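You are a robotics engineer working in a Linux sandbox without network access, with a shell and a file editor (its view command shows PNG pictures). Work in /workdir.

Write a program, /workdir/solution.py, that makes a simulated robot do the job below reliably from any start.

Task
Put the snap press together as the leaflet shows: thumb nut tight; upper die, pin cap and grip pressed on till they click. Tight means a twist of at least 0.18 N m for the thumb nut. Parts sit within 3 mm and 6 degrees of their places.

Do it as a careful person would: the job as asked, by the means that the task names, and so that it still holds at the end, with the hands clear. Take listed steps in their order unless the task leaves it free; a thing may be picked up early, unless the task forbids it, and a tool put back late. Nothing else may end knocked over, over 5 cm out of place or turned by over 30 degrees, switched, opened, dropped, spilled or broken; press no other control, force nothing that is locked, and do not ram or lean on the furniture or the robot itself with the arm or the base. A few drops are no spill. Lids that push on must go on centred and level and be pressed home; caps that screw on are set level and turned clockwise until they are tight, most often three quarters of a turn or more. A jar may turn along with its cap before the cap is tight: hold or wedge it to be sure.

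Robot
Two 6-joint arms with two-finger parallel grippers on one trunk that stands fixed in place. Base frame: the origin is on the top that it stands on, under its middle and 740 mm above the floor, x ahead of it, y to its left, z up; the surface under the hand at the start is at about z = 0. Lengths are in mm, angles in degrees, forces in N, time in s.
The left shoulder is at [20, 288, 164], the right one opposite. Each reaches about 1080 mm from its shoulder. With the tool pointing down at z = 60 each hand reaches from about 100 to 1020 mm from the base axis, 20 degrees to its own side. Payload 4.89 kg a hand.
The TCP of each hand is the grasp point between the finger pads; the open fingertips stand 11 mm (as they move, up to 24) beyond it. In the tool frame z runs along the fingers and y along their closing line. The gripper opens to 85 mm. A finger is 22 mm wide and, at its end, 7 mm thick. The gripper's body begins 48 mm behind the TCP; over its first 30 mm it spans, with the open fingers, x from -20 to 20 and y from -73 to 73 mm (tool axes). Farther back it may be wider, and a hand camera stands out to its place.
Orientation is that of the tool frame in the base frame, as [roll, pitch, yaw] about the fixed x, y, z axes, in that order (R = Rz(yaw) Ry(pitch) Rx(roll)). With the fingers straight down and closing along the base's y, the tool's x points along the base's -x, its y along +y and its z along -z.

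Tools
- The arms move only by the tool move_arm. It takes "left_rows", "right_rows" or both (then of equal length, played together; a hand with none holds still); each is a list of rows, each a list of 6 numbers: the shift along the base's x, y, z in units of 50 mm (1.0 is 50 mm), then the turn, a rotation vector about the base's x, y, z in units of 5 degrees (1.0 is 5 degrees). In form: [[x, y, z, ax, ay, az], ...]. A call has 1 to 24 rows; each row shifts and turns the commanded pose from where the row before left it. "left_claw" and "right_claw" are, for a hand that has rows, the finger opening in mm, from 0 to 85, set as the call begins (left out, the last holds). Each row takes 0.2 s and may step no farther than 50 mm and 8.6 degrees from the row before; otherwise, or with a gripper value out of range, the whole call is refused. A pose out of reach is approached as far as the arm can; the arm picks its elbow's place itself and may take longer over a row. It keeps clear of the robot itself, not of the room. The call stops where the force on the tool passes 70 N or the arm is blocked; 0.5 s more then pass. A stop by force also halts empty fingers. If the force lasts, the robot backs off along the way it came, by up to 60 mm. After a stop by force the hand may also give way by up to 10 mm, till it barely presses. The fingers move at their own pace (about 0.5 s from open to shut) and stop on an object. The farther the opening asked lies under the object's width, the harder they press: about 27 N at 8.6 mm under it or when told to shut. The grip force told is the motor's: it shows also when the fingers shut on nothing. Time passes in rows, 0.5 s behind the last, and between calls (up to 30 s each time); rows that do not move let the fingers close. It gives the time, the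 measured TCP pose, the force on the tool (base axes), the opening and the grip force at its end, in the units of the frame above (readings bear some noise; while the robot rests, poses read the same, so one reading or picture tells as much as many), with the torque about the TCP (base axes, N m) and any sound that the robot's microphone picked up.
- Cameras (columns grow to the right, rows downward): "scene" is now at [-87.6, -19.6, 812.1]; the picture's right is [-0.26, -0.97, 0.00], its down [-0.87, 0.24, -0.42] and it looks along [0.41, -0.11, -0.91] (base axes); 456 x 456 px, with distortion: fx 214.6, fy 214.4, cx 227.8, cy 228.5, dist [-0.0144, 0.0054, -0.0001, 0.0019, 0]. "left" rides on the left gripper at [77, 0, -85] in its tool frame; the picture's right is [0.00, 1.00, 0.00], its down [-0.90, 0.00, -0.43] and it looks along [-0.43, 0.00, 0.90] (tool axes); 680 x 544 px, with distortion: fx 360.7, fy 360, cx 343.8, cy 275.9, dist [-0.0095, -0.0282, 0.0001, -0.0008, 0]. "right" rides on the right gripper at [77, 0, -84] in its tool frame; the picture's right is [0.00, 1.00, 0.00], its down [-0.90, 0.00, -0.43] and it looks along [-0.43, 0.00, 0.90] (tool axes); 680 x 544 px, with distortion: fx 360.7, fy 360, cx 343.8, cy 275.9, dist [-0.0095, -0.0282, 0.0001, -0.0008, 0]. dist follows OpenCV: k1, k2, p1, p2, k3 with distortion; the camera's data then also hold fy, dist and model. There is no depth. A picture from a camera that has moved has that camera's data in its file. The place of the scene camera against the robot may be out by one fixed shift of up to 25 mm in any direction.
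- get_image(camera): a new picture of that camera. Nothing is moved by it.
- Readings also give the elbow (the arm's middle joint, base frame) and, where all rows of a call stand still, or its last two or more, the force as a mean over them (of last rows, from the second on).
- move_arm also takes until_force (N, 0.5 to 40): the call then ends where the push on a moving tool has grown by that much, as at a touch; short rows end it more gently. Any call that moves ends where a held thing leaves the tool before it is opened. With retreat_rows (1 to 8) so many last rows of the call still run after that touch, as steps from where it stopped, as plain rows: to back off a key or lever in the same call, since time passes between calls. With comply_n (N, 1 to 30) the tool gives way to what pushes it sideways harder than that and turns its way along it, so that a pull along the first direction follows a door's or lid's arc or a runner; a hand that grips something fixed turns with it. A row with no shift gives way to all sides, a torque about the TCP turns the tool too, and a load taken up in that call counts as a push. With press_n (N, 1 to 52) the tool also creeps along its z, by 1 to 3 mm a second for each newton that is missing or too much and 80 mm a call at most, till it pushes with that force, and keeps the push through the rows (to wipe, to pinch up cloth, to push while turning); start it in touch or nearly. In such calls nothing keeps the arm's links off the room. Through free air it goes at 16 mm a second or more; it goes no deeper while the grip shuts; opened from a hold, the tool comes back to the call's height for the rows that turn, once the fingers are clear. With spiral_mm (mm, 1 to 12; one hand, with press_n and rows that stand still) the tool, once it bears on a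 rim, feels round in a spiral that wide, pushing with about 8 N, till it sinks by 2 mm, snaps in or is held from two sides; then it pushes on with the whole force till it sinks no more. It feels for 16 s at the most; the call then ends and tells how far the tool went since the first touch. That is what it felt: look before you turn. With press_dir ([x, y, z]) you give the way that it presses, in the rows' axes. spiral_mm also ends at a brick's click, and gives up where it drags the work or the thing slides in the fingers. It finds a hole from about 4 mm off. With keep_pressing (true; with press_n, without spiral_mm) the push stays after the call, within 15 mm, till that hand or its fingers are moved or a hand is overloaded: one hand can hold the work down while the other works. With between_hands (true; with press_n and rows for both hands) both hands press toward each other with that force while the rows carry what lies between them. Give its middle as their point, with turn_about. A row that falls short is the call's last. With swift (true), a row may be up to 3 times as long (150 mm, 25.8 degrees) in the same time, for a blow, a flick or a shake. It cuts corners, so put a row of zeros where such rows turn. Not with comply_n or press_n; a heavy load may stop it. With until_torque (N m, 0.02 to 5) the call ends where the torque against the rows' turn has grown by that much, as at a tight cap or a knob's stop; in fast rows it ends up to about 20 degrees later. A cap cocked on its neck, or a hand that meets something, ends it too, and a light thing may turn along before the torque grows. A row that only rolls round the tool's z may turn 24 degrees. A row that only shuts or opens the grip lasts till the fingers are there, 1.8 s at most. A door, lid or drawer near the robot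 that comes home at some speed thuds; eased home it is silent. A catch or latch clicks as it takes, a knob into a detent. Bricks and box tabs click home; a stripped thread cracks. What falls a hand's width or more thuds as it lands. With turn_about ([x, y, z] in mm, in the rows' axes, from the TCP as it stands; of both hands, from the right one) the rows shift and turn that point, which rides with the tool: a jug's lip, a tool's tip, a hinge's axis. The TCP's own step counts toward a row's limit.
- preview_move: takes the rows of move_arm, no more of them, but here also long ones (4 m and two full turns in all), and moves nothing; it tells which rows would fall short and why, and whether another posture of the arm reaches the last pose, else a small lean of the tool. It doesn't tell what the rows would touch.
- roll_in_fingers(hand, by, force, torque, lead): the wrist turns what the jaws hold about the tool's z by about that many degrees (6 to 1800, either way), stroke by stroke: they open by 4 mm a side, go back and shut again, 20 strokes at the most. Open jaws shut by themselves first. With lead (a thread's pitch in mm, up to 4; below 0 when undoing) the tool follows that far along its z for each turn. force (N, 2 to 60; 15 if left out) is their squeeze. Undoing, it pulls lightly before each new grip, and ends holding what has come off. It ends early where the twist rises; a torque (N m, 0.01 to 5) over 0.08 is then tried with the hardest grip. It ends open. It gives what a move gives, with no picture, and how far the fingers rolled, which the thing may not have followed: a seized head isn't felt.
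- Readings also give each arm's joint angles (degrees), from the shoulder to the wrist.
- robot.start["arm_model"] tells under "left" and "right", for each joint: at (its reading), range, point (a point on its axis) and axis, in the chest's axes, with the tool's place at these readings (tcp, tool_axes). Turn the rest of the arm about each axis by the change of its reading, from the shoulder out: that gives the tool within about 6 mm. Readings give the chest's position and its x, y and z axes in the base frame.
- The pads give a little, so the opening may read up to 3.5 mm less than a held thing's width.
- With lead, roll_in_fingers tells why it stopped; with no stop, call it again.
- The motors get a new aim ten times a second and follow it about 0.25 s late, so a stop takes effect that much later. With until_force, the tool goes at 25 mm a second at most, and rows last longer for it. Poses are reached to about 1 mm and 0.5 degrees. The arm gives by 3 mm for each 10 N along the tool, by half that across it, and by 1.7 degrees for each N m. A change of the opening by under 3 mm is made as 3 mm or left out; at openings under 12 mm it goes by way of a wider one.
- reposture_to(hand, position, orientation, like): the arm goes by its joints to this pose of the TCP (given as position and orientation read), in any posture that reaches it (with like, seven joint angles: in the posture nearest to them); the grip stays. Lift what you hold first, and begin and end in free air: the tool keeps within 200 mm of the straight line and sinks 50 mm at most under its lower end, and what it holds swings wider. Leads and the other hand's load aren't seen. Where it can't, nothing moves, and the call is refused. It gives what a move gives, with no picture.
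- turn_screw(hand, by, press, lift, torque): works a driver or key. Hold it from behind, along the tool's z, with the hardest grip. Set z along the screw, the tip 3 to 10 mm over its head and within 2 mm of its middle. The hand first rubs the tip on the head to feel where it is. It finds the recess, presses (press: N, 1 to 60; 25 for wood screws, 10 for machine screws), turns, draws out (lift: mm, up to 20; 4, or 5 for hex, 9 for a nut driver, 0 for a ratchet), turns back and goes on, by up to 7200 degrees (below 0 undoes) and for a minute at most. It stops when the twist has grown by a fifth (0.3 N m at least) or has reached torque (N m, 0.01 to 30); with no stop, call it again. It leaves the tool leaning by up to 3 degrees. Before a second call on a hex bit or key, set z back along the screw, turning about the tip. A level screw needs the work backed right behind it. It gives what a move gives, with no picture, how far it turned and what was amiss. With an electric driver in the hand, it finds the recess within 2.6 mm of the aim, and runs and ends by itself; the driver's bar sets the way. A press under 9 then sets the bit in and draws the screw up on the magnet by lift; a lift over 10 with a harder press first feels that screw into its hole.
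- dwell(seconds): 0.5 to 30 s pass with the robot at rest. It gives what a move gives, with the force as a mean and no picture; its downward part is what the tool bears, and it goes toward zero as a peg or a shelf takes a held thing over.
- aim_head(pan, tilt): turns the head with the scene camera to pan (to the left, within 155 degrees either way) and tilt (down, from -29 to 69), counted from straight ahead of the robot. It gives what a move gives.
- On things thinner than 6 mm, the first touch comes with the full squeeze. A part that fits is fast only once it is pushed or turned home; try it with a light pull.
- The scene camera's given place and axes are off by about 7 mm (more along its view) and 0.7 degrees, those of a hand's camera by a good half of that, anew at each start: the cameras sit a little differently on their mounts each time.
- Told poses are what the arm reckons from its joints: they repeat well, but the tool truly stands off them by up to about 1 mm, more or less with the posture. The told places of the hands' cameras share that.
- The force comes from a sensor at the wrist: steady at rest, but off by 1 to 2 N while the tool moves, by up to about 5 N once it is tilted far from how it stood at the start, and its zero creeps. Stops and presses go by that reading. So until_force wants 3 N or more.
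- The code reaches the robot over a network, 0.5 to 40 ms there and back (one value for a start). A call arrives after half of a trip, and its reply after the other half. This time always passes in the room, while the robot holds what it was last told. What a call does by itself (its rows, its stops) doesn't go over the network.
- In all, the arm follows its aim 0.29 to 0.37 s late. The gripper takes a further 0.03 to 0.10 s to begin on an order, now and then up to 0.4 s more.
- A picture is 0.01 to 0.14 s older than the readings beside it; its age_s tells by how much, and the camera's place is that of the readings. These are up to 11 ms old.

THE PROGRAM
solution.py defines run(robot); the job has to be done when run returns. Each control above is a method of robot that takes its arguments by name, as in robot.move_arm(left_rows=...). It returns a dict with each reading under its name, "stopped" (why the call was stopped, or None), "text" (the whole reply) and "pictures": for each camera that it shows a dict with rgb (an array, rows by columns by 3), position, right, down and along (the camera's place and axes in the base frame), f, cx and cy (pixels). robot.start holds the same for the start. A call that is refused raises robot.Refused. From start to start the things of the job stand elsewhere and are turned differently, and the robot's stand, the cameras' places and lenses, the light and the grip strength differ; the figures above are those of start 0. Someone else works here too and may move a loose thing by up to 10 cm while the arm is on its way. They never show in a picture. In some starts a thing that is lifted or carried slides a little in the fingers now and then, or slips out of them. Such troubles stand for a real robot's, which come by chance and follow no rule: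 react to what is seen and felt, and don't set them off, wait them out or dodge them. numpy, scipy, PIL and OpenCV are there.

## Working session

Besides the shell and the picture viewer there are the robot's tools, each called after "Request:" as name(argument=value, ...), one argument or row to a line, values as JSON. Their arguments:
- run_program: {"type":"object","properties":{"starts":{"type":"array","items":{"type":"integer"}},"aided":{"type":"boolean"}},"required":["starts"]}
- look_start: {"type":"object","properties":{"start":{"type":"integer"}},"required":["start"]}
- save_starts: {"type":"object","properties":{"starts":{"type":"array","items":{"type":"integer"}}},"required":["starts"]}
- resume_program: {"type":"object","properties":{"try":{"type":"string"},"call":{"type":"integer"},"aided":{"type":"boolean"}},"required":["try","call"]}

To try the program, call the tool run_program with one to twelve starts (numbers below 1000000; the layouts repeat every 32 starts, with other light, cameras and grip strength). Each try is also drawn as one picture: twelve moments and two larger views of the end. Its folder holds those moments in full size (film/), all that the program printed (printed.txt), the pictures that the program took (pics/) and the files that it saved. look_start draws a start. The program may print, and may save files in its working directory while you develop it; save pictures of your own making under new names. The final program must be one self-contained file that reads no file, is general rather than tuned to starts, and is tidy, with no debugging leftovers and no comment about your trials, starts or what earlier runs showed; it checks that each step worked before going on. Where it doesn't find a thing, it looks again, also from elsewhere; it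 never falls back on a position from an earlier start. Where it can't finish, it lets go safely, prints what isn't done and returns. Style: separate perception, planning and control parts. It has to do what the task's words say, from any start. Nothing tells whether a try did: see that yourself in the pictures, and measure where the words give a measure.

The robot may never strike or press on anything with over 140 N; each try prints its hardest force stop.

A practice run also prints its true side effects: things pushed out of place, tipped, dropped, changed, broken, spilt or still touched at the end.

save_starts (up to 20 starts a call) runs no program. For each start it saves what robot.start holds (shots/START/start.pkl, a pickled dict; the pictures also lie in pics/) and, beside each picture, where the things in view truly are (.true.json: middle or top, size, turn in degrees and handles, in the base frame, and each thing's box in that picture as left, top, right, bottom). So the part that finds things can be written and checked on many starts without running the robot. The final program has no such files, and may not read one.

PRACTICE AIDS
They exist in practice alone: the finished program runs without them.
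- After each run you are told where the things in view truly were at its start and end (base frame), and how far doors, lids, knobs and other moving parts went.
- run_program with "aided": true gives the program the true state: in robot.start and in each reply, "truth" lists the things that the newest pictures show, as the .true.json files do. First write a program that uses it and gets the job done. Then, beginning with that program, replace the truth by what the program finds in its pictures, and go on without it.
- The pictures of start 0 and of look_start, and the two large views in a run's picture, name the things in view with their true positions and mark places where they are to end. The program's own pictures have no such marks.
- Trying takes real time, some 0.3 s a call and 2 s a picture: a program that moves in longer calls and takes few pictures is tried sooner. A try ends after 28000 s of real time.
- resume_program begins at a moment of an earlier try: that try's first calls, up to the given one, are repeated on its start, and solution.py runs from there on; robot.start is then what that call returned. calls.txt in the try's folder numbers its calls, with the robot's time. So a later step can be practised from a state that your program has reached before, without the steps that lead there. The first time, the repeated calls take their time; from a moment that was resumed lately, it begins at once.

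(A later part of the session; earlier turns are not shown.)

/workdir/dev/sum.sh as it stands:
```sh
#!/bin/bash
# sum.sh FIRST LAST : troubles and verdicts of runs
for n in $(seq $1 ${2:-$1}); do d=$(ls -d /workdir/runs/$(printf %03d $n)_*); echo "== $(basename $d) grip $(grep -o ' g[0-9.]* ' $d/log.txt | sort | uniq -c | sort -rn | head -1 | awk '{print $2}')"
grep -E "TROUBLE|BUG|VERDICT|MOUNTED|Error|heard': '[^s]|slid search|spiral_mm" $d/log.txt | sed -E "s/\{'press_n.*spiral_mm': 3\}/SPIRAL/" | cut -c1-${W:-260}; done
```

Request:
run_program(
  starts=[0,1,3,4,6,7],
  aided=true,
)

```text
start 0: the program ran to its end; ended at 409 s after 166 calls; force stops 0; side effects: none; picture: runs/038_start0/film.png
truly, at the start (base frame, mm): lower die middle [405.0, 77.0, 31.0], turned 91.0 degrees; edge guide middle [302.0, -357.0, 26.0], turned 177.0 degrees; guide bushing middle [331.0, 201.0, 27.0], turned -11.0 degrees; return spring middle [429.0, 17.0, 10.0], turned 0.0 degrees; ram middle [404.0, 167.0, 53.0], turned 91.0 degrees; press lever middle [410.0, -383.0, 40.0], turned -90.0 degrees; pivot pin middle [255.0, -328.0, 34.0], turned 90.0 degrees; thumb nut middle [216.0, 120.0, 8.0], turned 79.0 degrees; press leaflet middle [571.0, -357.0, 133.0], turned -91.0 degrees; small neck band middle [500.0, 198.0, 2.0], its own corners [[465.0, 118.0, 1.0], [531.0, 118.0, 1.0], [534.0, 119.0, 2.0], [468.0, 118.0, 3.0]], 56% lying open; small parts board middle [345.0, 121.0, 15.0], turned -89.0 degrees; lever board middle [335.0, -398.0, 15.0], turned -90.0 degrees; press frame middle [330.0, -120.0, 98.0], turned -90.0 degrees
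truly, at the end (base frame, mm): lower die middle [405.0, 77.0, 31.0], turned 91.0 degrees; edge guide middle [302.0, -357.0, 26.0], turned 177.0 degrees; guide bushing middle [331.0, 201.0, 27.0], turned -11.0 degrees; return spring middle [429.0, 17.0, 10.0], turned 0.0 degrees; ram middle [404.0, 167.0, 53.0], turned 91.0 degrees; press lever middle [410.0, -383.0, 40.0], turned -90.0 degrees; pivot pin middle [255.0, -328.0, 34.0], turned 90.0 degrees; thumb nut middle [216.0, 120.0, 8.0], turned 79.0 degrees; upper die middle [285.0, 75.0, 16.0], turned 91.0 degrees; pin cap middle [261.0, -420.0, 15.0], turned -172.0 degrees; lever grip middle [279.0, -503.0, 19.0], turned -7.0 degrees; orange shorts middle [275.0, -645.0, 42.0], its own corners (two of the hem, then the upper outer ends) [[227.0, -617.0, 1.0], [262.0, -701.0, 1.0], [313.0, -669.0, 4.0], [312.0, -619.0, 1.0]], the middle of its top edge [349.0, -625.0, 2.0], 19% lying open; grey cardigan middle [295.0, 409.0, 28.0], its own corners (two of the hem, then the upper outer ends) [[303.0, 483.0, 3.0], [365.0, 330.0, 3.0], [294.0, 354.0, 5.0], [238.0, 411.0, 2.0]], the middle of its top edge [352.0, 436.0, 2.0], 16% lying open; lever board middle [335.0, -398.0, 15.0], turned -90.0 degrees; small parts board middle [345.0, 121.0, 15.0], turned -89.0 degrees; small neck band middle [500.0, 198.0, 2.0], its own corners [[465.0, 118.0, 1.0], [531.0, 118.0, 1.0], [534.0, 119.0, 2.0], [468.0, 118.0, 3.0]], 56% lying open
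edge guide: there is no way to take the edge guide
edge guide: there is no way to take the edge guide
edge guide: there is no way to take the edge guide
edge guide: there is no way to take the edge guide
edge guide: there is no way to take the edge guide
edge guide: there is no way to take the edge guide
edge guide: there is no way to take the edge guide

start 1: the program ran to its end; ended at 1072 s after 627 calls; force stops 0; side effects: none; picture: runs/038_start1/film.png
truly, at the start (base frame, mm): lower die middle [390.0, 180.0, 31.0], turned 90.0 degrees; edge guide middle [344.0, -309.0, 29.0], turned -1.0 degrees; guide bushing middle [222.0, 212.0, 19.0], turned -85.0 degrees; return spring middle [457.0, 231.0, 12.0], turned -81.0 degrees; ram middle [390.0, 270.0, 53.0], turned 90.0 degrees; press lever middle [420.0, -291.0, 40.0], turned -91.0 degrees; pivot pin middle [266.0, -233.0, 34.0], turned 89.0 degrees; thumb nut middle [373.0, 342.0, 8.0], turned 115.0 degrees; upper die middle [270.0, 180.0, 16.0], turned 90.0 degrees; pin cap middle [303.0, -248.0, 15.0], turned -22.0 degrees; lever grip middle [252.0, -447.0, 12.0], turned -123.0 degrees; small neck band middle [500.0, 297.0, 2.0], its own corners [[465.0, 218.0, 1.0], [531.0, 217.0, 1.0], [534.0, 218.0, 2.0], [468.0, 218.0, 2.0]], 56% lying open; press leaflet middle [617.0, -280.0, 133.0], turned -93.0 degrees; small parts board middle [330.0, 225.0, 15.0], turned -90.0 degrees; press frame middle [330.0, -20.0, 98.0], turned -90.0 degrees; lever board middle [345.0, -304.0, 15.0], turned -91.0 degrees
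truly, at the end (base frame, mm): lower die middle [330.0, -55.0, 44.0], turned 60.0 degrees; edge guide middle [325.0, -15.0, 41.0], turned -90.0 degrees; guide bushing middle [329.0, -55.0, 121.0], turned -115.0 degrees; return spring middle [329.0, -55.0, 147.0], turned -106.0 degrees; ram middle [329.0, -55.0, 125.0], turned 17.0 degrees; press lever middle [330.0, -59.0, 192.0], turned -90.0 degrees; pivot pin middle [328.0, 11.0, 180.0], turned 90.0 degrees; thumb nut middle [260.0, -15.0, 47.0], turned 42.0 degrees; pin cap middle [353.0, 11.0, 180.0], turned 90.0 degrees; lever grip middle [330.0, -134.0, 199.0], turned -49.0 degrees; orange shorts middle [275.0, -544.0, 42.0], its own corners (two of the hem, then the upper outer ends) [[227.0, -517.0, 1.0], [261.0, -601.0, 1.0], [313.0, -569.0, 4.0], [312.0, -520.0, 1.0]], the middle of its top edge [349.0, -525.0, 2.0], 19% lying open; grey cardigan middle [295.0, 509.0, 28.0], its own corners (two of the hem, then the upper outer ends) [[303.0, 583.0, 3.0], [365.0, 430.0, 3.0], [294.0, 454.0, 5.0], [238.0, 511.0, 2.0]], the middle of its top edge [353.0, 536.0, 2.0], 16% lying open; lever board middle [345.0, -304.0, 15.0], turned -91.0 degrees; small parts board middle [330.0, 225.0, 15.0], turned -90.0 degrees; small neck band middle [500.0, 297.0, 2.0], its own corners [[465.0, 218.0, 1.0], [531.0, 217.0, 1.0], [534.0, 218.0, 2.0], [468.0, 218.0, 3.0]], 56% lying open; press leaflet middle [617.0, -280.0, 133.0], turned -93.0 degrees
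thumb nut: row 1 steps farther than a row can; nothing moved
pin cap: the part has slipped out of the fingers

start 3: the program ran to its end; ended at 428 s after 171 calls; force stops 0; side effects: none; picture: runs/038_start3/film.png
truly, at the start (base frame, mm): lower die middle [390.0, 230.0, 31.0], turned 90.0 degrees; edge guide middle [369.0, -247.0, 24.0], turned 176.0 degrees; return spring middle [345.0, 197.0, 21.0], turned -155.0 degrees; ram middle [390.0, 320.0, 53.0], turned 90.0 degrees; press lever middle [407.0, -247.0, 40.0], turned -94.0 degrees; pivot pin middle [257.0, -181.0, 34.0], turned 86.0 degrees; thumb nut middle [333.0, 262.0, 16.0], turned 122.0 degrees; upper die middle [270.0, 230.0, 16.0], turned 90.0 degrees; pin cap middle [270.0, -243.0, 15.0], turned 42.0 degrees; lever grip middle [373.0, -367.0, 19.0], turned 46.0 degrees; press leaflet middle [569.0, -216.0, 133.0], turned -89.0 degrees; press frame middle [330.0, 30.0, 98.0], turned -90.0 degrees; stand foot middle [460.0, -20.0, 781.0], turned -90.0 degrees; small neck band middle [500.0, 347.0, 2.0], its own corners [[465.0, 268.0, 1.0], [531.0, 267.0, 1.0], [534.0, 268.0, 2.0], [468.0, 268.0, 3.0]], 56% lying open; lever board middle [332.0, -256.0, 15.0], turned -94.0 degrees; carton leaflet middle [649.0, 960.0, 373.0], turned -90.0 degrees
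truly, at the end (base frame, mm): lower die middle [390.0, 230.0, 31.0], turned 90.0 degrees; edge guide middle [369.0, -247.0, 24.0], turned 176.0 degrees; return spring middle [345.0, 197.0, 21.0], turned -155.0 degrees; ram middle [390.0, 320.0, 53.0], turned 90.0 degrees; press lever middle [407.0, -247.0, 40.0], turned -94.0 degrees; pivot pin middle [257.0, -181.0, 34.0], turned 86.0 degrees; thumb nut middle [333.0, 262.0, 16.0], turned 122.0 degrees; upper die middle [270.0, 230.0, 16.0], turned 90.0 degrees; pin cap middle [270.0, -243.0, 15.0], turned 42.0 degrees; lever grip middle [373.0, -367.0, 19.0], turned 46.0 degrees; orange shorts middle [275.0, -495.0, 42.0], its own corners (two of the hem, then the upper outer ends) [[227.0, -467.0, 1.0], [261.0, -551.0, 1.0], [313.0, -519.0, 4.0], [312.0, -470.0, 1.0]], the middle of its top edge [349.0, -475.0, 2.0], 19% lying open; grey cardigan middle [295.0, 559.0, 28.0], its own corners (two of the hem, then the upper outer ends) [[303.0, 633.0, 3.0], [365.0, 480.0, 3.0], [294.0, 504.0, 5.0], [238.0, 561.0, 2.0]], the middle of its top edge [353.0, 586.0, 2.0], 16% lying open; lever board middle [332.0, -256.0, 15.0], turned -94.0 degrees; small parts board middle [330.0, 275.0, 15.0], turned -90.0 degrees; press leaflet middle [569.0, -216.0, 133.0], turned -89.0 degrees; small neck band middle [500.0, 347.0, 2.0], its own corners [[465.0, 268.0, 1.0], [531.0, 267.0, 1.0], [534.0, 268.0, 2.0], [468.0, 268.0, 3.0]], 56% lying open
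edge guide: there is no way to take the edge guide
edge guide: there is no way to take the edge guide
edge guide: there is no way to take the edge guide
edge guide: row 1 steps farther than a row can; nothing moved
edge guide: there is no way to take the edge guide
edge guide: there is no way to take the edge guide
edge guide: there is no way to take the edge guide

start 4: the program ran to its end; ended at 375 s after 146 calls; force stops 0; side effects: none; picture: runs/038_start4/film.png
truly, at the start (base frame, mm): lower die middle [390.0, 230.0, 31.0], turned 90.0 degrees; edge guide middle [334.0, -309.0, 26.0], turned -9.0 degrees; guide bushing middle [285.0, 393.0, 19.0], turned -128.0 degrees; return spring middle [254.0, 174.0, 13.0], turned 107.0 degrees; ram middle [390.0, 320.0, 53.0], turned 90.0 degrees; press lever middle [415.0, -230.0, 40.0], turned -90.0 degrees; pivot pin middle [260.0, -175.0, 34.0], turned 90.0 degrees; pin cap middle [260.0, -245.0, 15.0], turned 90.0 degrees; lever grip middle [259.0, -368.0, 16.0], turned -152.0 degrees; press frame middle [330.0, 30.0, 98.0], turned -90.0 degrees; press leaflet middle [595.0, -226.0, 133.0], turned -95.0 degrees; small neck band middle [500.0, 347.0, 2.0], its own corners [[465.0, 268.0, 1.0], [531.0, 267.0, 1.0], [534.0, 268.0, 2.0], [468.0, 268.0, 3.0]], 56% lying open; grey cardigan middle [295.0, 559.0, 28.0], its own corners (two of the hem, then the upper outer ends) [[303.0, 633.0, 3.0], [365.0, 480.0, 3.0], [294.0, 504.0, 5.0], [238.0, 561.0, 2.0]], the middle of its top edge [353.0, 586.0, 2.0], 16% lying open; lever board middle [340.0, -245.0, 15.0], turned -90.0 degrees
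truly, at the end (base frame, mm): lower die middle [390.0, 230.0, 31.0], turned 90.0 degrees; edge guide middle [334.0, -309.0, 26.0], turned -9.0 degrees; return spring middle [254.0, 174.0, 13.0], turned 107.0 degrees; ram middle [390.0, 320.0, 53.0], turned 90.0 degrees; press lever middle [415.0, -230.0, 40.0], turned -90.0 degrees; pivot pin middle [260.0, -175.0, 34.0], turned 90.0 degrees; upper die middle [270.0, 230.0, 16.0], turned 90.0 degrees; pin cap middle [260.0, -245.0, 15.0], turned 90.0 degrees; lever grip middle [259.0, -368.0, 16.0], turned -152.0 degrees; orange shorts middle [275.0, -495.0, 42.0], its own corners (two of the hem, then the upper outer ends) [[227.0, -467.0, 1.0], [261.0, -551.0, 1.0], [313.0, -519.0, 4.0], [312.0, -470.0, 1.0]], the middle of its top edge [349.0, -475.0, 2.0], 19% lying open; grey cardigan middle [295.0, 559.0, 28.0], its own corners (two of the hem, then the upper outer ends) [[303.0, 633.0, 3.0], [365.0, 480.0, 3.0], [294.0, 504.0, 5.0], [238.0, 561.0, 2.0]], the middle of its top edge [353.0, 586.0, 2.0], 16% lying open; lever board middle [340.0, -245.0, 15.0], turned -90.0 degrees; small parts board middle [330.0, 275.0, 15.0], turned -90.0 degrees; small neck band middle [500.0, 347.0, 2.0], its own corners [[465.0, 268.0, 1.0], [531.0, 267.0, 1.0], [534.0, 268.0, 2.0], [468.0, 268.0, 3.0]], 56% lying open; press leaflet middle [595.0, -226.0, 133.0], turned -95.0 degrees
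edge guide: there is no way to take the edge guide
edge guide: there is no way to take the edge guide
edge guide: there is no way to take the edge guide
edge guide: there is no way to take the edge guide
edge guide: there is no way to take the edge guide
edge guide: row 1 steps farther than a row can; nothing moved
edge guide: there is no way to take the edge guide

start 6: the program ran to its end; ended at 1295 s after 707 calls; force stops 0; side effects: none; picture: runs/038_start6/film.png
truly, at the start (base frame, mm): lower die middle [390.0, 180.0, 31.0], turned 90.0 degrees; edge guide middle [376.0, -300.0, 29.0], turned -4.0 degrees; guide bushing middle [339.0, 337.0, 19.0], turned -150.0 degrees; return spring middle [454.0, 157.0, 10.0], turned -85.0 degrees; ram middle [390.0, 270.0, 53.0], turned 90.0 degrees; press lever middle [415.0, -280.0, 40.0], turned -90.0 degrees; pivot pin middle [260.0, -225.0, 34.0], turned 90.0 degrees; thumb nut middle [228.0, 270.0, 12.0], turned 64.0 degrees; pin cap middle [259.0, -382.0, 15.0], turned 89.0 degrees; lever grip middle [319.0, -421.0, 17.0], turned -20.0 degrees; press leaflet middle [594.0, -275.0, 133.0], turned -94.0 degrees; small neck band middle [500.0, 297.0, 2.0], its own corners [[465.0, 218.0, 1.0], [531.0, 217.0, 1.0], [534.0, 218.0, 2.0], [468.0, 218.0, 3.0]], 56% lying open; lever board middle [340.0, -295.0, 15.0], turned -90.0 degrees; press frame middle [330.0, -20.0, 98.0], turned -90.0 degrees; small parts board middle [330.0, 225.0, 15.0], turned -90.0 degrees; grey cardigan middle [295.0, 509.0, 28.0], its own corners (two of the hem, then the upper outer ends) [[303.0, 583.0, 3.0], [365.0, 430.0, 3.0], [294.0, 454.0, 5.0], [238.0, 511.0, 2.0]], the middle of its top edge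 [353.0, 536.0, 2.0], 16% lying open
truly, at the end (base frame, mm): lower die middle [327.0, -56.0, 44.0], turned 51.0 degrees; edge guide middle [323.0, -16.0, 41.0], turned -90.0 degrees; guide bushing middle [327.0, -56.0, 121.0], turned 150.0 degrees; ram middle [328.0, -55.0, 125.0], turned 90.0 degrees; press lever middle [328.0, -61.0, 192.0], turned -90.0 degrees; pivot pin middle [326.0, 9.0, 180.0], turned 90.0 degrees; thumb nut middle [257.0, -16.0, 42.0], turned -75.0 degrees; pin cap middle [351.0, 9.0, 180.0], turned 90.0 degrees; lever grip middle [329.0, -136.0, 199.0], turned 25.0 degrees; orange shorts middle [275.0, -545.0, 42.0], its own corners (two of the hem, then the upper outer ends) [[227.0, -517.0, 1.0], [261.0, -601.0, 1.0], [313.0, -569.0, 4.0], [312.0, -520.0, 1.0]], the middle of its top edge [349.0, -525.0, 2.0], 19% lying open; grey cardigan middle [295.0, 509.0, 28.0], its own corners (two of the hem, then the upper outer ends) [[303.0, 583.0, 3.0], [365.0, 430.0, 3.0], [294.0, 454.0, 5.0], [238.0, 511.0, 2.0]], the middle of its top edge [353.0, 536.0, 2.0], 16% lying open; lever board middle [340.0, -295.0, 15.0], turned -90.0 degrees; small parts board middle [330.0, 225.0, 15.0], turned -90.0 degrees; small neck band middle [500.0, 297.0, 2.0], its own corners [[465.0, 218.0, 1.0], [531.0, 217.0, 1.0], [534.0, 218.0, 2.0], [468.0, 218.0, 3.0]], 56% lying open; press leaflet middle [594.0, -275.0, 133.0], turned -94.0 degrees
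thumb nut: the left arm finds no free way
thumb nut: the left arm finds no free way
thumb nut: the left arm finds no free way

start 7: the program ran to its end; ended at 799 s after 404 calls; force stops 0; side effects: none; picture: runs/038_start7/film.png
truly, at the start (base frame, mm): lower die middle [390.0, 230.0, 31.0], turned 90.0 degrees; edge guide middle [340.0, -250.0, 29.0], turned 0.0 degrees; guide bushing middle [204.0, 358.0, 13.0], turned -121.0 degrees; return spring middle [372.0, 172.0, 13.0], turned -99.0 degrees; ram middle [390.0, 320.0, 53.0], turned 90.0 degrees; press lever middle [415.0, -230.0, 40.0], turned -90.0 degrees; pivot pin middle [260.0, -175.0, 34.0], turned 90.0 degrees; thumb nut middle [352.0, 375.0, 8.0], turned 26.0 degrees; upper die middle [270.0, 230.0, 16.0], turned 90.0 degrees; pin cap middle [251.0, -221.0, 15.0], turned -132.0 degrees; lever grip middle [314.0, -401.0, 12.0], turned -85.0 degrees; press leaflet middle [607.0, -220.0, 133.0], turned -89.0 degrees; small neck band middle [500.0, 347.0, 2.0], its own corners [[465.0, 268.0, 1.0], [531.0, 267.0, 1.0], [534.0, 268.0, 2.0], [468.0, 268.0, 3.0]], 56% lying open; press frame middle [330.0, 30.0, 98.0], turned -90.0 degrees; lever board middle [340.0, -245.0, 15.0], turned -90.0 degrees
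truly, at the end (base frame, mm): lower die middle [329.0, -5.0, 44.0], turned 69.0 degrees; edge guide middle [323.0, 35.0, 41.0], turned -90.0 degrees; guide bushing middle [204.0, 358.0, 13.0], turned -121.0 degrees; return spring middle [372.0, 172.0, 13.0], turned -99.0 degrees; ram middle [390.0, 320.0, 53.0], turned 90.0 degrees; press lever middle [415.0, -230.0, 40.0], turned -90.0 degrees; pivot pin middle [260.0, -175.0, 34.0], turned 90.0 degrees; thumb nut middle [259.0, 35.0, 42.0], turned 154.0 degrees; upper die middle [270.0, 230.0, 16.0], turned 90.0 degrees; pin cap middle [251.0, -221.0, 15.0], turned -132.0 degrees; lever grip middle [314.0, -401.0, 12.0], turned -85.0 degrees; orange shorts middle [275.0, -495.0, 42.0], its own corners (two of the hem, then the upper outer ends) [[227.0, -467.0, 1.0], [261.0, -551.0, 1.0], [313.0, -519.0, 4.0], [312.0, -470.0, 1.0]], the middle of its top edge [349.0, -475.0, 2.0], 19% lying open; grey cardigan middle [295.0, 559.0, 28.0], its own corners (two of the hem, then the upper outer ends) [[303.0, 633.0, 3.0], [365.0, 480.0, 3.0], [294.0, 504.0, 5.0], [238.0, 561.0, 2.0]], the middle of its top edge [353.0, 586.0, 2.0], 16% lying open; lever board middle [340.0, -245.0, 15.0], turned -90.0 degrees; small parts board middle [330.0, 275.0, 15.0], turned -90.0 degrees; small neck band middle [500.0, 347.0, 2.0], its own corners [[465.0, 268.0, 1.0], [531.0, 267.0, 1.0], [534.0, 268.0, 2.0], [468.0, 268.0, 3.0]], 56% lying open
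guide bushing: the right arm finds no free way
guide bushing: the right arm finds no free way
guide bushing: the right arm finds no free way
guide bushing: the right arm finds no free way
guide bushing: the right arm finds no free way
guide bushing: the right arm finds no free way
guide bushing: the right arm finds no free way
```

```bash
cd /workdir; dev/sum.sh 38 43
```

```text
==  grip /workdir/runs/038_start7/log.txt:
/workdir/runs/038_start7/log.txt:#275 t534 TROUBLE guide bushing : the right arm finds no free way @ ['mount', 'fetch', 'g', 'pick', 'travel', 'travel'] l:[329.6 478.8 350.5] h64 t0 camdn o85.3 F[ 0.  -0.1  0. ] r:[279.5 -19.7 128.4] h15 t60 camdn o85.3 F[-0.3
/workdir/runs/038_start7/log.txt:#285 t553 TROUBLE guide bushing : the right arm finds no free way @ ['mount', 'fetch', 'g', 'pick', 'travel', 'travel'] l:[330.2 479.5 350.5] h123 t0 camup o85.3 F[ 0.1 -0.5 -0.5] r:[279.5 -19.7 128.4] h15 t60 camdn o85.3 F[-0.
/workdir/runs/038_start7/log.txt:#295 t573 TROUBLE guide bushing : the right arm finds no free way @ ['mount', 'fetch', 'g', 'pick', 'travel', 'travel'] l:[329.5 480.  349.7] h-27 t0 camdn o85.3 F[-0.2 -0.3 -0.7] r:[279.5 -19.7 128.4] h15 t60 camdn o85.3 F[-0.
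/workdir/runs/038_start7/log.txt:#337 t666 TROUBLE guide bushing : the right arm finds no free way @ ['mount', 'fetch', 'g', 'pick', 'travel', 'travel'] l:[328.9 480.6 349.8] h180 t0 camup o85.3 F[ 0.6  0.1 -0.2] r:[361.4   2.3 251.7] h140 t20 camdn o85.3 F[-0
/workdir/runs/038_start7/log.txt:#347 t685 TROUBLE guide bushing : the right arm finds no free way @ ['mount', 'fetch', 'g', 'pick', 'travel', 'travel'] l:[328.8 480.4 349.2] h162 t0 camup o85.3 F[ 0.5 -0.3 -0.2] r:[361.4   2.3 251.7] h140 t20 camdn o85.3 F[-0
/workdir/runs/038_start7/log.txt:#389 t773 TROUBLE guide bushing : the right arm finds no free way @ ['mount', 'fetch', 'g', 'pick', 'travel', 'travel'] l:[329.  480.9 349.5] h-117 t0 camup o85.3 F[ 0.1 -0.1 -0.7] r:[361.8   3.9 251.7] h140 t20 camdn o85.3 F[-
/workdir/runs/038_start7/log.txt:#399 t792 TROUBLE guide bushing : the right arm finds no free way @ ['mount', 'fetch', 'g', 'pick', 'travel', 'travel'] l:[329.5 481.1 349.9] h135 t0 camup o85.3 F[-0.1 -0.4  0.1] r:[361.8   3.9 251.7] h140 t20 camdn o85.3 F[-1
/workdir/runs/038_start7/log.txt:#399 t792 MOUNTED 3
/workdir/runs/038_start7/log.txt:#404 t799 VERDICT press [329.0, 30.0, 98.0] -90.0 {'guide': 1.0, 'b nut': 0.3, 'r die': 250.1, 'shing': 398.7, 'pring': 226.1, 'ram': 338.4, 'lever': 281.3, 't pin': 285.1, 'n cap': 341.6, ' grip': 368.4}
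==  grip 
==  grip 
==  grip 
==  grip 
==  grip basename: extra operand ‘/workdir/runs/038_start3’
Try 'basename --help' for more information.
grep: /workdir/runs/038_start0: Is a directory
grep: /workdir/runs/038_start1: Is a directory
grep: /workdir/runs/038_start3: Is a directory
grep: /workdir/runs/038_start4: Is a directory
grep: /workdir/runs/038_start6: Is a directory
grep: /workdir/runs/038_start0: Is a directory
grep: /workdir/runs/038_start1: Is a directory
grep: /workdir/runs/038_start3: Is a directory
grep: /workdir/runs/038_start4: Is a directory
grep: /workdir/runs/038_start6: Is a directory
ls: cannot access '/workdir/runs/039_*': No such file or directory
basename: missing operand
Try 'basename --help' for more information.
grep: /log.txt: No such file or directory
grep: /log.txt: No such file or directory
ls: cannot access '/workdir/runs/040_*': No such file or directory
basename: missing operand
Try 'basename --help' for more information.
grep: /log.txt: No such file or directory
grep: /log.txt: No such file or directory
ls: cannot access '/workdir/runs/041_*': No such file or directory
basename: missing operand
Try 'basename --help' for more information.
grep: /log.txt: No such file or directory
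grep: /log.txt: No such file or directory
ls: cannot access '/workdir/runs/042_*': No such file or directory
basename: missing operand
Try 'basename --help' for more information.
grep: /log.txt: No such file or directory
grep: /log.txt: No such file or directory
ls: cannot access '/workdir/runs/043_*': No such file or directory
basename: missing operand
Try 'basename --help' for more information.
grep: /log.txt: No such file or directory
grep: /log.txt: No such file or directory
```

```bash
cd /workdir; ls; wc -l src/*.py; cat dev/sum.sh; cat dev/wrap.py; cat dev/s/full.py; cat dev/build.py
```

```text
dev
explore1.py
explore2.py
explore3.py
pics
runs
shots
solution.py
src
start0
tr.py
   360 src/a_geometry.py
   247 src/b_models.py
   488 src/c_perception.py
   385 src/d_planning.py
   138 src/e_control.py
   268 src/f_workshop.py
   345 src/g_job.py
  2231 total
#!/bin/bash
# sum.sh FIRST LAST : troubles and verdicts of runs
for n in $(seq $1 ${2:-$1}); do d=$(ls -d /workdir/runs/$(printf %03d $n)_*); echo "== $(basename $d) grip $(grep -o ' g[0-9.]* ' $d/log.txt | sort | uniq -c | sort -rn | head -1 | awk '{print $2}')"
grep -E "TROUBLE|BUG|VERDICT|MOUNTED|Error|heard': '[^s]|slid search|spiral_mm" $d/log.txt | sed -E "s/\{'press_n.*spiral_mm': 3\}/SPIRAL/" | cut -c1-${W:-260}; done


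# ---------------------------------------------------------------- dev wrapper
import pickle, base64, zlib, time, traceback, re
from PIL import Image
np.set_printoptions(precision=2, suppress=True, linewidth=200)
def dsc(P): return f'h{math.degrees(math.atan2(P[1,2],P[0,2])):.0f} t{angle_between(P[:3,2],-UP):.0f} cam{"up" if P[2,0]>=0 else "dn"}'
def six(p): return np.r_[p[:3,3],rotation_vector(p)]
class Proxy:
    def __init__(s, robot, n=0):
        s._r=robot; s.n=n; s.start=robot.start; s.Refused=robot.Refused; s.verbose=False; s.truth={}; s.t=robot.start.get('t',0); s.shots=[]
        s.truth.update({t['name']:t for t in robot.start.get('truth') or []})
    def __getattr__(s, k):
        f=getattr(s._r,k)
        def call(**a):
            r=f(**a); s.n+=1; s.t=r.get('t',s.t); s.last=r
            s.truth.update({t['name']:t for t in r.get('truth') or []})
            known={'t','text','stopped','pictures','truth','chest position','chest axes','head pan, tilt'}
            extra={q:v for q,v in r.items() if q not in known and not q.startswith(('left','right','stopped in'))}
            if k!='get_image' and (s.verbose or 'spiral_mm' in a or r['stopped'] or extra or 'click' in r['text'] or 'thud' in r['text']):
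                o={q:v for q,v in a.items() if not q.endswith('rows')}
                msg=' '.join(f"{d[0]}:p{np.array(r[d+'_position'])} F{np.array(r[d+'_contact_force'])} T{np.array(r[d+'_wrist_torque'])} o{r[d+'_opening']} g{r[d+'_grip_force']}" for d in('left','right') if d+'_rows' in a or a.get('hand')==d)
                log(f'   [{k}] {o} {msg} stop={(r["stopped"] or '').replace('the force on the tool changed by as much as was asked; the commanded pose now lies on the row','ASKED').replace("'s line, as far along as the tool got",'')} {extra or ""}')
                if s.verbose==2: log(r['text'])
                elif 'spiral_mm' in a: log('   ',[l for l in r['text'].splitlines() if ':' not in l[:22] or 'spiral' in l or 'felt' in l])
            return r
        return call
PX=None; TILES=[]; SHOTS=[]
LOG=[]
def log(*a): LOG.append(f'#{PX.n} t{PX.t:.0f} '+' '.join(map(str,a)))
def tile(v,things,others=None,size=300,pad=14,label='',focus=None):
    others=others or Solids(); P=[]
    for t in things: P.append(v.outline(t,Solids.union([others]+[o.solids for o in things if o is not t]))[1])
    uv=np.vstack(P); f=v.project(carry(focus.pose,np.vstack(focus.model.hulls))) if focus else uv
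    if not len(f): return np.zeros((size,size,3),np.uint8)
    c=(f.min(0)+f.max(0))/2; S=size/((f.max(0)-f.min(0)).max()+2*pad)
    M=np.array([[S,0,size/2-S*c[0]],[0,S,size/2-S*c[1]]])
    im=cv2.warpAffine((255*np.clip(v.image,0,1)**.75).astype(np.uint8),M,(size,size),flags=cv2.INTER_CUBIC)
    for q in uv:
        x,y=np.round(M[:,:2]@q+M[:,2]).astype(int)
        if 0<x<size and 0<y<size: im[y-1:y+1,x-1:x+1]=(255,0,255)
    cv2.putText(im,label,(3,14),0,.45,(0,255,255)); return im
def flush_tiles():
    for k in range(0,len(TILES),24):
        ims=TILES[k:k+24]
        while len(ims)%6: ims.append(np.zeros_like(ims[0]))
        Image.fromarray(np.vstack([np.hstack(ims[i:i+6]) for i in range(0,len(ims),6)])).save(f'tiles{k//24}.jpg',quality=88)
    pickle.dump(SHOTS,open('shots.pkl','wb'))
TN={'press':'press frame','small board':'small parts board','leaflet':'press leaflet'}
def against(t):
    q=PX.truth.get(TN.get(t.name,t.name))
    s=f'{t.name} c{t.centre} ax{t.pose[:3,2]}'
    return s+(f' err{t.centre-q["centre"]} tilt {q["tilt"]}' if q else '')
def state_of(job):
    s=job.shop
    return dict(things={n:t.pose for n,t in s.things.items()},clutter=s.clutter.rows.astype(np.float32),job={k:v for k,v in vars(job).items() if k!='shop'},
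      shop={k:v for k,v in vars(s).items() if k not in('things','clutter','hands')},
      hands={d:dict(cam=h.camera.pose,cast=h.camera.cast,aim=h.aim,held=h.held,load=h.load and h.load.name) for d,h in s.hands.items()},n=PX.n)
ALL=lambda:{**MODELS,'press':PRESS,'press board':PRESS_BOARD,'small board':SMALL_BOARD,'lever board':LEVER_BOARD,'leaflet':LEAFLET}
def restore(job,st):
    s=job.shop; s.things={n:Thing(n,ALL()[n],p) for n,p in st['things'].items()}; s.clutter=Solids(st['clutter']); vars(job).update(st['job']); vars(s).update(st['shop'])
    for d,h in s.hands.items():
        q=st['hands'][d]; h.camera.pose=q['cam']; h.camera.cast=q['cast']; h.aim=q['aim']; h.held=q['held']; h.load=s.things.get(q['load'])
    PX.n=CALL or st['n']
def mark(label=''):
    pickle.dump(state_of(JOB),open(f'state{PX.n}.pkl','wb')); log('== state',label)
def patch(cls,name,after=None,before=None):
    f=getattr(cls,name)
    def g(self,*a,**k):
        if before: before(self,*a,**k)
        t0=time.process_time(); r=f(self,*a,**k)
        if after: after(self,r,time.process_time()-t0,*a,**k)
        return r
    setattr(cls,name,g)
def _pic(h,r,dt): h._pic=r
patch(Hand,'picture',_pic)
def _look(s,v,dt,h):
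    v.n=PX.n; v.side=h.side
    SHOTS.append(dict(n=PX.n,side=h.side,picture={k:x for k,x in h._pic.items() if k!='rgb'},hands={d:(q.pose,q.opening) for d,q in s.hands.items()},cam=h.camera.pose,cast=h.camera.cast,
        things={t.name:t.pose for t in s.known},truth=PX.last.get('truth'),load={d:q.load and q.load.name for d,q in s.hands.items()}))
patch(Workshop,'look',_look)
def show(views,things,label,focus=None,pad=14):
    for v in views: TILES.append(tile(v,things,solids_of(t for t in JOB.shop.known if t not in things),label=f'{v.n}{v.side[0]} {label}',focus=focus or things[0],pad=pad))
_search=search
def search(thing,views,*a,**k):
    t0=time.process_time(); R=_search(thing,views,*a,**k)
    if R: log(f'  search {R[0][0]:.2f} {against(R[0][1])} {time.process_time()-t0:.0f}s')
    else: log('  search nothing',thing.name)
    return R
_plan=plan_move
def plan_move(thing,sides,place,boards,ob):
    t0=time.process_time(); r=_plan(thing,sides,place,boards,ob)
    if r is None: log(f'  plan none {time.process_time()-t0:.0f}s')
    else:
        side,g,goal=r; tip=carry(inverse(PARTS[thing.name].handle)@g,(0,0,24))
        log(f'  plan {side} to {goal.host.name} tip r{np.hypot(*tip[:2]):.1f} h{tip[2]:.1f} pick {dsc(thing.pose@g)} {time.process_time()-t0:.0f}s')
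    return r
_cal=calibrate
def calibrate(press,views,known):
    m=_cal(press,views,known); log(f'  calib {m:.2f}',against(press),*[six(c.pose) for c in dict.fromkeys(v.camera for v in views)]); return m
_fu=follow_up
def follow_up(thing,views,known):
    c=thing.centre; r=_fu(thing,views,known); m=sharpness(sightings(thing,views[-1:],known)); log(f'  follow {m:.2f} d{thing.centre-c}',against(thing)); show(views[-1:],[thing],f'follow {m:.2f}'); return r
def retry(f,*a):
    for k in range(3):
        try: return f(*a)
        except Trouble as e: log('TROUBLE',e)
    raise Trouble('gave up')
def _loc(s,views,dt,name): show(views,[s.things[name]],name)
patch(Workshop,'locate',_loc)
def _tp(s,r,dt,views,hand): log('  press',[round(float(sharpness(sightings(s.press,[v],s.known))),2) for v in views],six(s.press.pose),(PX.truth.get('press frame') or {}).get('centre'))
patch(Workshop,'track_press',_tp)
def _g0(s,h,host,views): s._held=h.held
def _g(s,m,dt,h,host,views):
    m=sharpness(sightings(h.load,views,s.shop.known))
    d=h.held@shift(*h.load.model.centre); e=s._held@shift(*h.load.model.centre); del s._held
    log(f'  gauge {m:.2f} {dsc(h.pose)} views {len(views)} d{d[:3,3]-e[:3,3]} r{rotation_vector(d@inverse(e))} slack',*[six(v.pose)[:3] for v in views],against(h.load),'| host',six(inverse(s.shop.press.pose)@host.pose)[:3])
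    show(views,list(dict.fromkeys([h.load,host,s.shop.press])),f'{h.load.name} {m:.2f}',pad=40)
patch(Assembly,'gauge',_g,_g0)
patch(Assembly,'pick',lambda s,r,dt,h,t,g,v,l:(log(f'  picked {t.name} opening {h.opening} cpu {dt:.0f}s'),mark('picked '+t.name)))
patch(Assembly,'slide',lambda s,r,dt,h,pl,*a,**k:log(f'  slide left {r:.2f} F{h.force} off',np.r_[(h.pose@h.held-pl.pose)[:3,3],rotation_vector(h.pose@h.held@inverse(pl.pose))]))
def _in(s,views,dt,name,pl):
    t=s.shop.things[name]; m=[round(float(sharpness(sightings(t,V,s.shop.known))),2) for V in [views]+[[v] for v in views]]
    log(f'  inspect {m} off {t.centre-t.at(pl.pose).centre}',against(t)); show(views,[t],f'insp {m[0]}',pad=25)
patch(Assembly,'inspect',_in)
def _step(name):
    f=getattr(Assembly,name)
    def g(self,part):
        try: f(self,part)
        except Trouble as e:
            log('TROUBLE',part,':',e,'@',[x.name for x in traceback.extract_tb(e.__traceback__)][1:],*[f'{d[0]}:{h.pose[:3,3]} {dsc(h.pose)} o{h.opening} F{h.force}' for d,h in self.shop.hands.items()]); mark('trouble'); raise
        except Exception as e: log('BUG',part,traceback.format_exc()[-900:]); mark('bug'); raise
        log('DONE',name,part)
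        if name=='tighten' or part!='thumb nut': self.shop.mounted.append(part); mark(part+' done'); self.shop.mounted.pop()
        else: mark('nut set')
    setattr(Assembly,name,g)
_step('mount'); _step('tighten')
def _st(s,r,dt,h,poses,tw):
    if r[0] or tw>.3:
        h.robot.get_image(camera=h.side); q=PX.truth.get('thumb nut') or {}; log(f'  stroke {tw} reached {r[0]} aside {r[1]} nut',q.get('yaw'),q.get('centre'))
patch(Assembly,'stroke',_st)
_slid=slid
def slid(thing,pinch,views,known):
    t0=time.process_time(); r=_slid(thing,pinch,views,known); dt=time.process_time()-t0
    if dt>1.5: log(f'  slid search {dt:.0f}s',six(inverse(pinch)@r@inverse(thing.pose)@pinch))
    return r
def verdict():
    P=PX.truth.get('press frame')
    if not P: return
    want={'edge guide':(-5,5,41),'thumb nut':(-70,5,42.3),'lower die':(0,-35,43.7),'guide bushing':(0,-35,120.6),'return spring':(0,-35,147),'ram':(0,-35,125),'upper die':(0,-35,78),'press lever':(0,-39.5,192),'pivot pin':(-2,30.5,180),'pin cap':(23,30.5,180),'lever grip':(0,-114,199)}
    F=shift(*P['centre'][:2],0)@turn(0,0,P['yaw']+90)
    log('VERDICT press',P['centre'],P['yaw'],{n[-5:]:round(float(np.linalg.norm(carry(F,w)-PX.truth[n]['centre'])),1) for n,w in want.items() if n in PX.truth})
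def run(robot):
    global PX,JOB
    PX=Proxy(robot); JOB=Assembly(Workshop(PX))
    if STATE: restore(JOB,pickle.loads(zlib.decompress(base64.b64decode(STATE))))
    try: script(JOB,JOB.shop)
    except Exception as e: log(traceback.format_exc()[-900:]); print(repr(e))
    finally: log('end'); flush_tiles(); open('log.txt','w').write('\n'.join(LOG)+'\n')
def script(job,shop):
    if 'press' not in shop.things: shop.survey(); mark('survey')
    else: job.recover()
    job.assemble(); log('MOUNTED',len(shop.mounted)-1); job.stand_clear()
    job.shop.hands['left'].robot.get_image(camera='scene'); verdict()
"""build.py final | build.py SCRIPT [statefile]"""
import sys,glob,base64,zlib,re
src=''.join(open(f).read() for f in sorted(glob.glob('/workdir/src/[a-z]_*.py')))
if sys.argv[1]!='final':
    st=base64.b64encode(zlib.compress(open(sys.argv[2],'rb').read(),9)).decode() if len(sys.argv)>2 else ''
    src+=open('/workdir/dev/wrap.py').read()+'\n'+open(sys.argv[1]).read()+f'\nSTATE={st!r}\nCALL={sys.argv[3] if len(sys.argv)>3 else None}\n'
compile(src,'solution.py','exec'); open('/workdir/solution.py','w').write(src); print(len(src.splitlines()),'lines')
```

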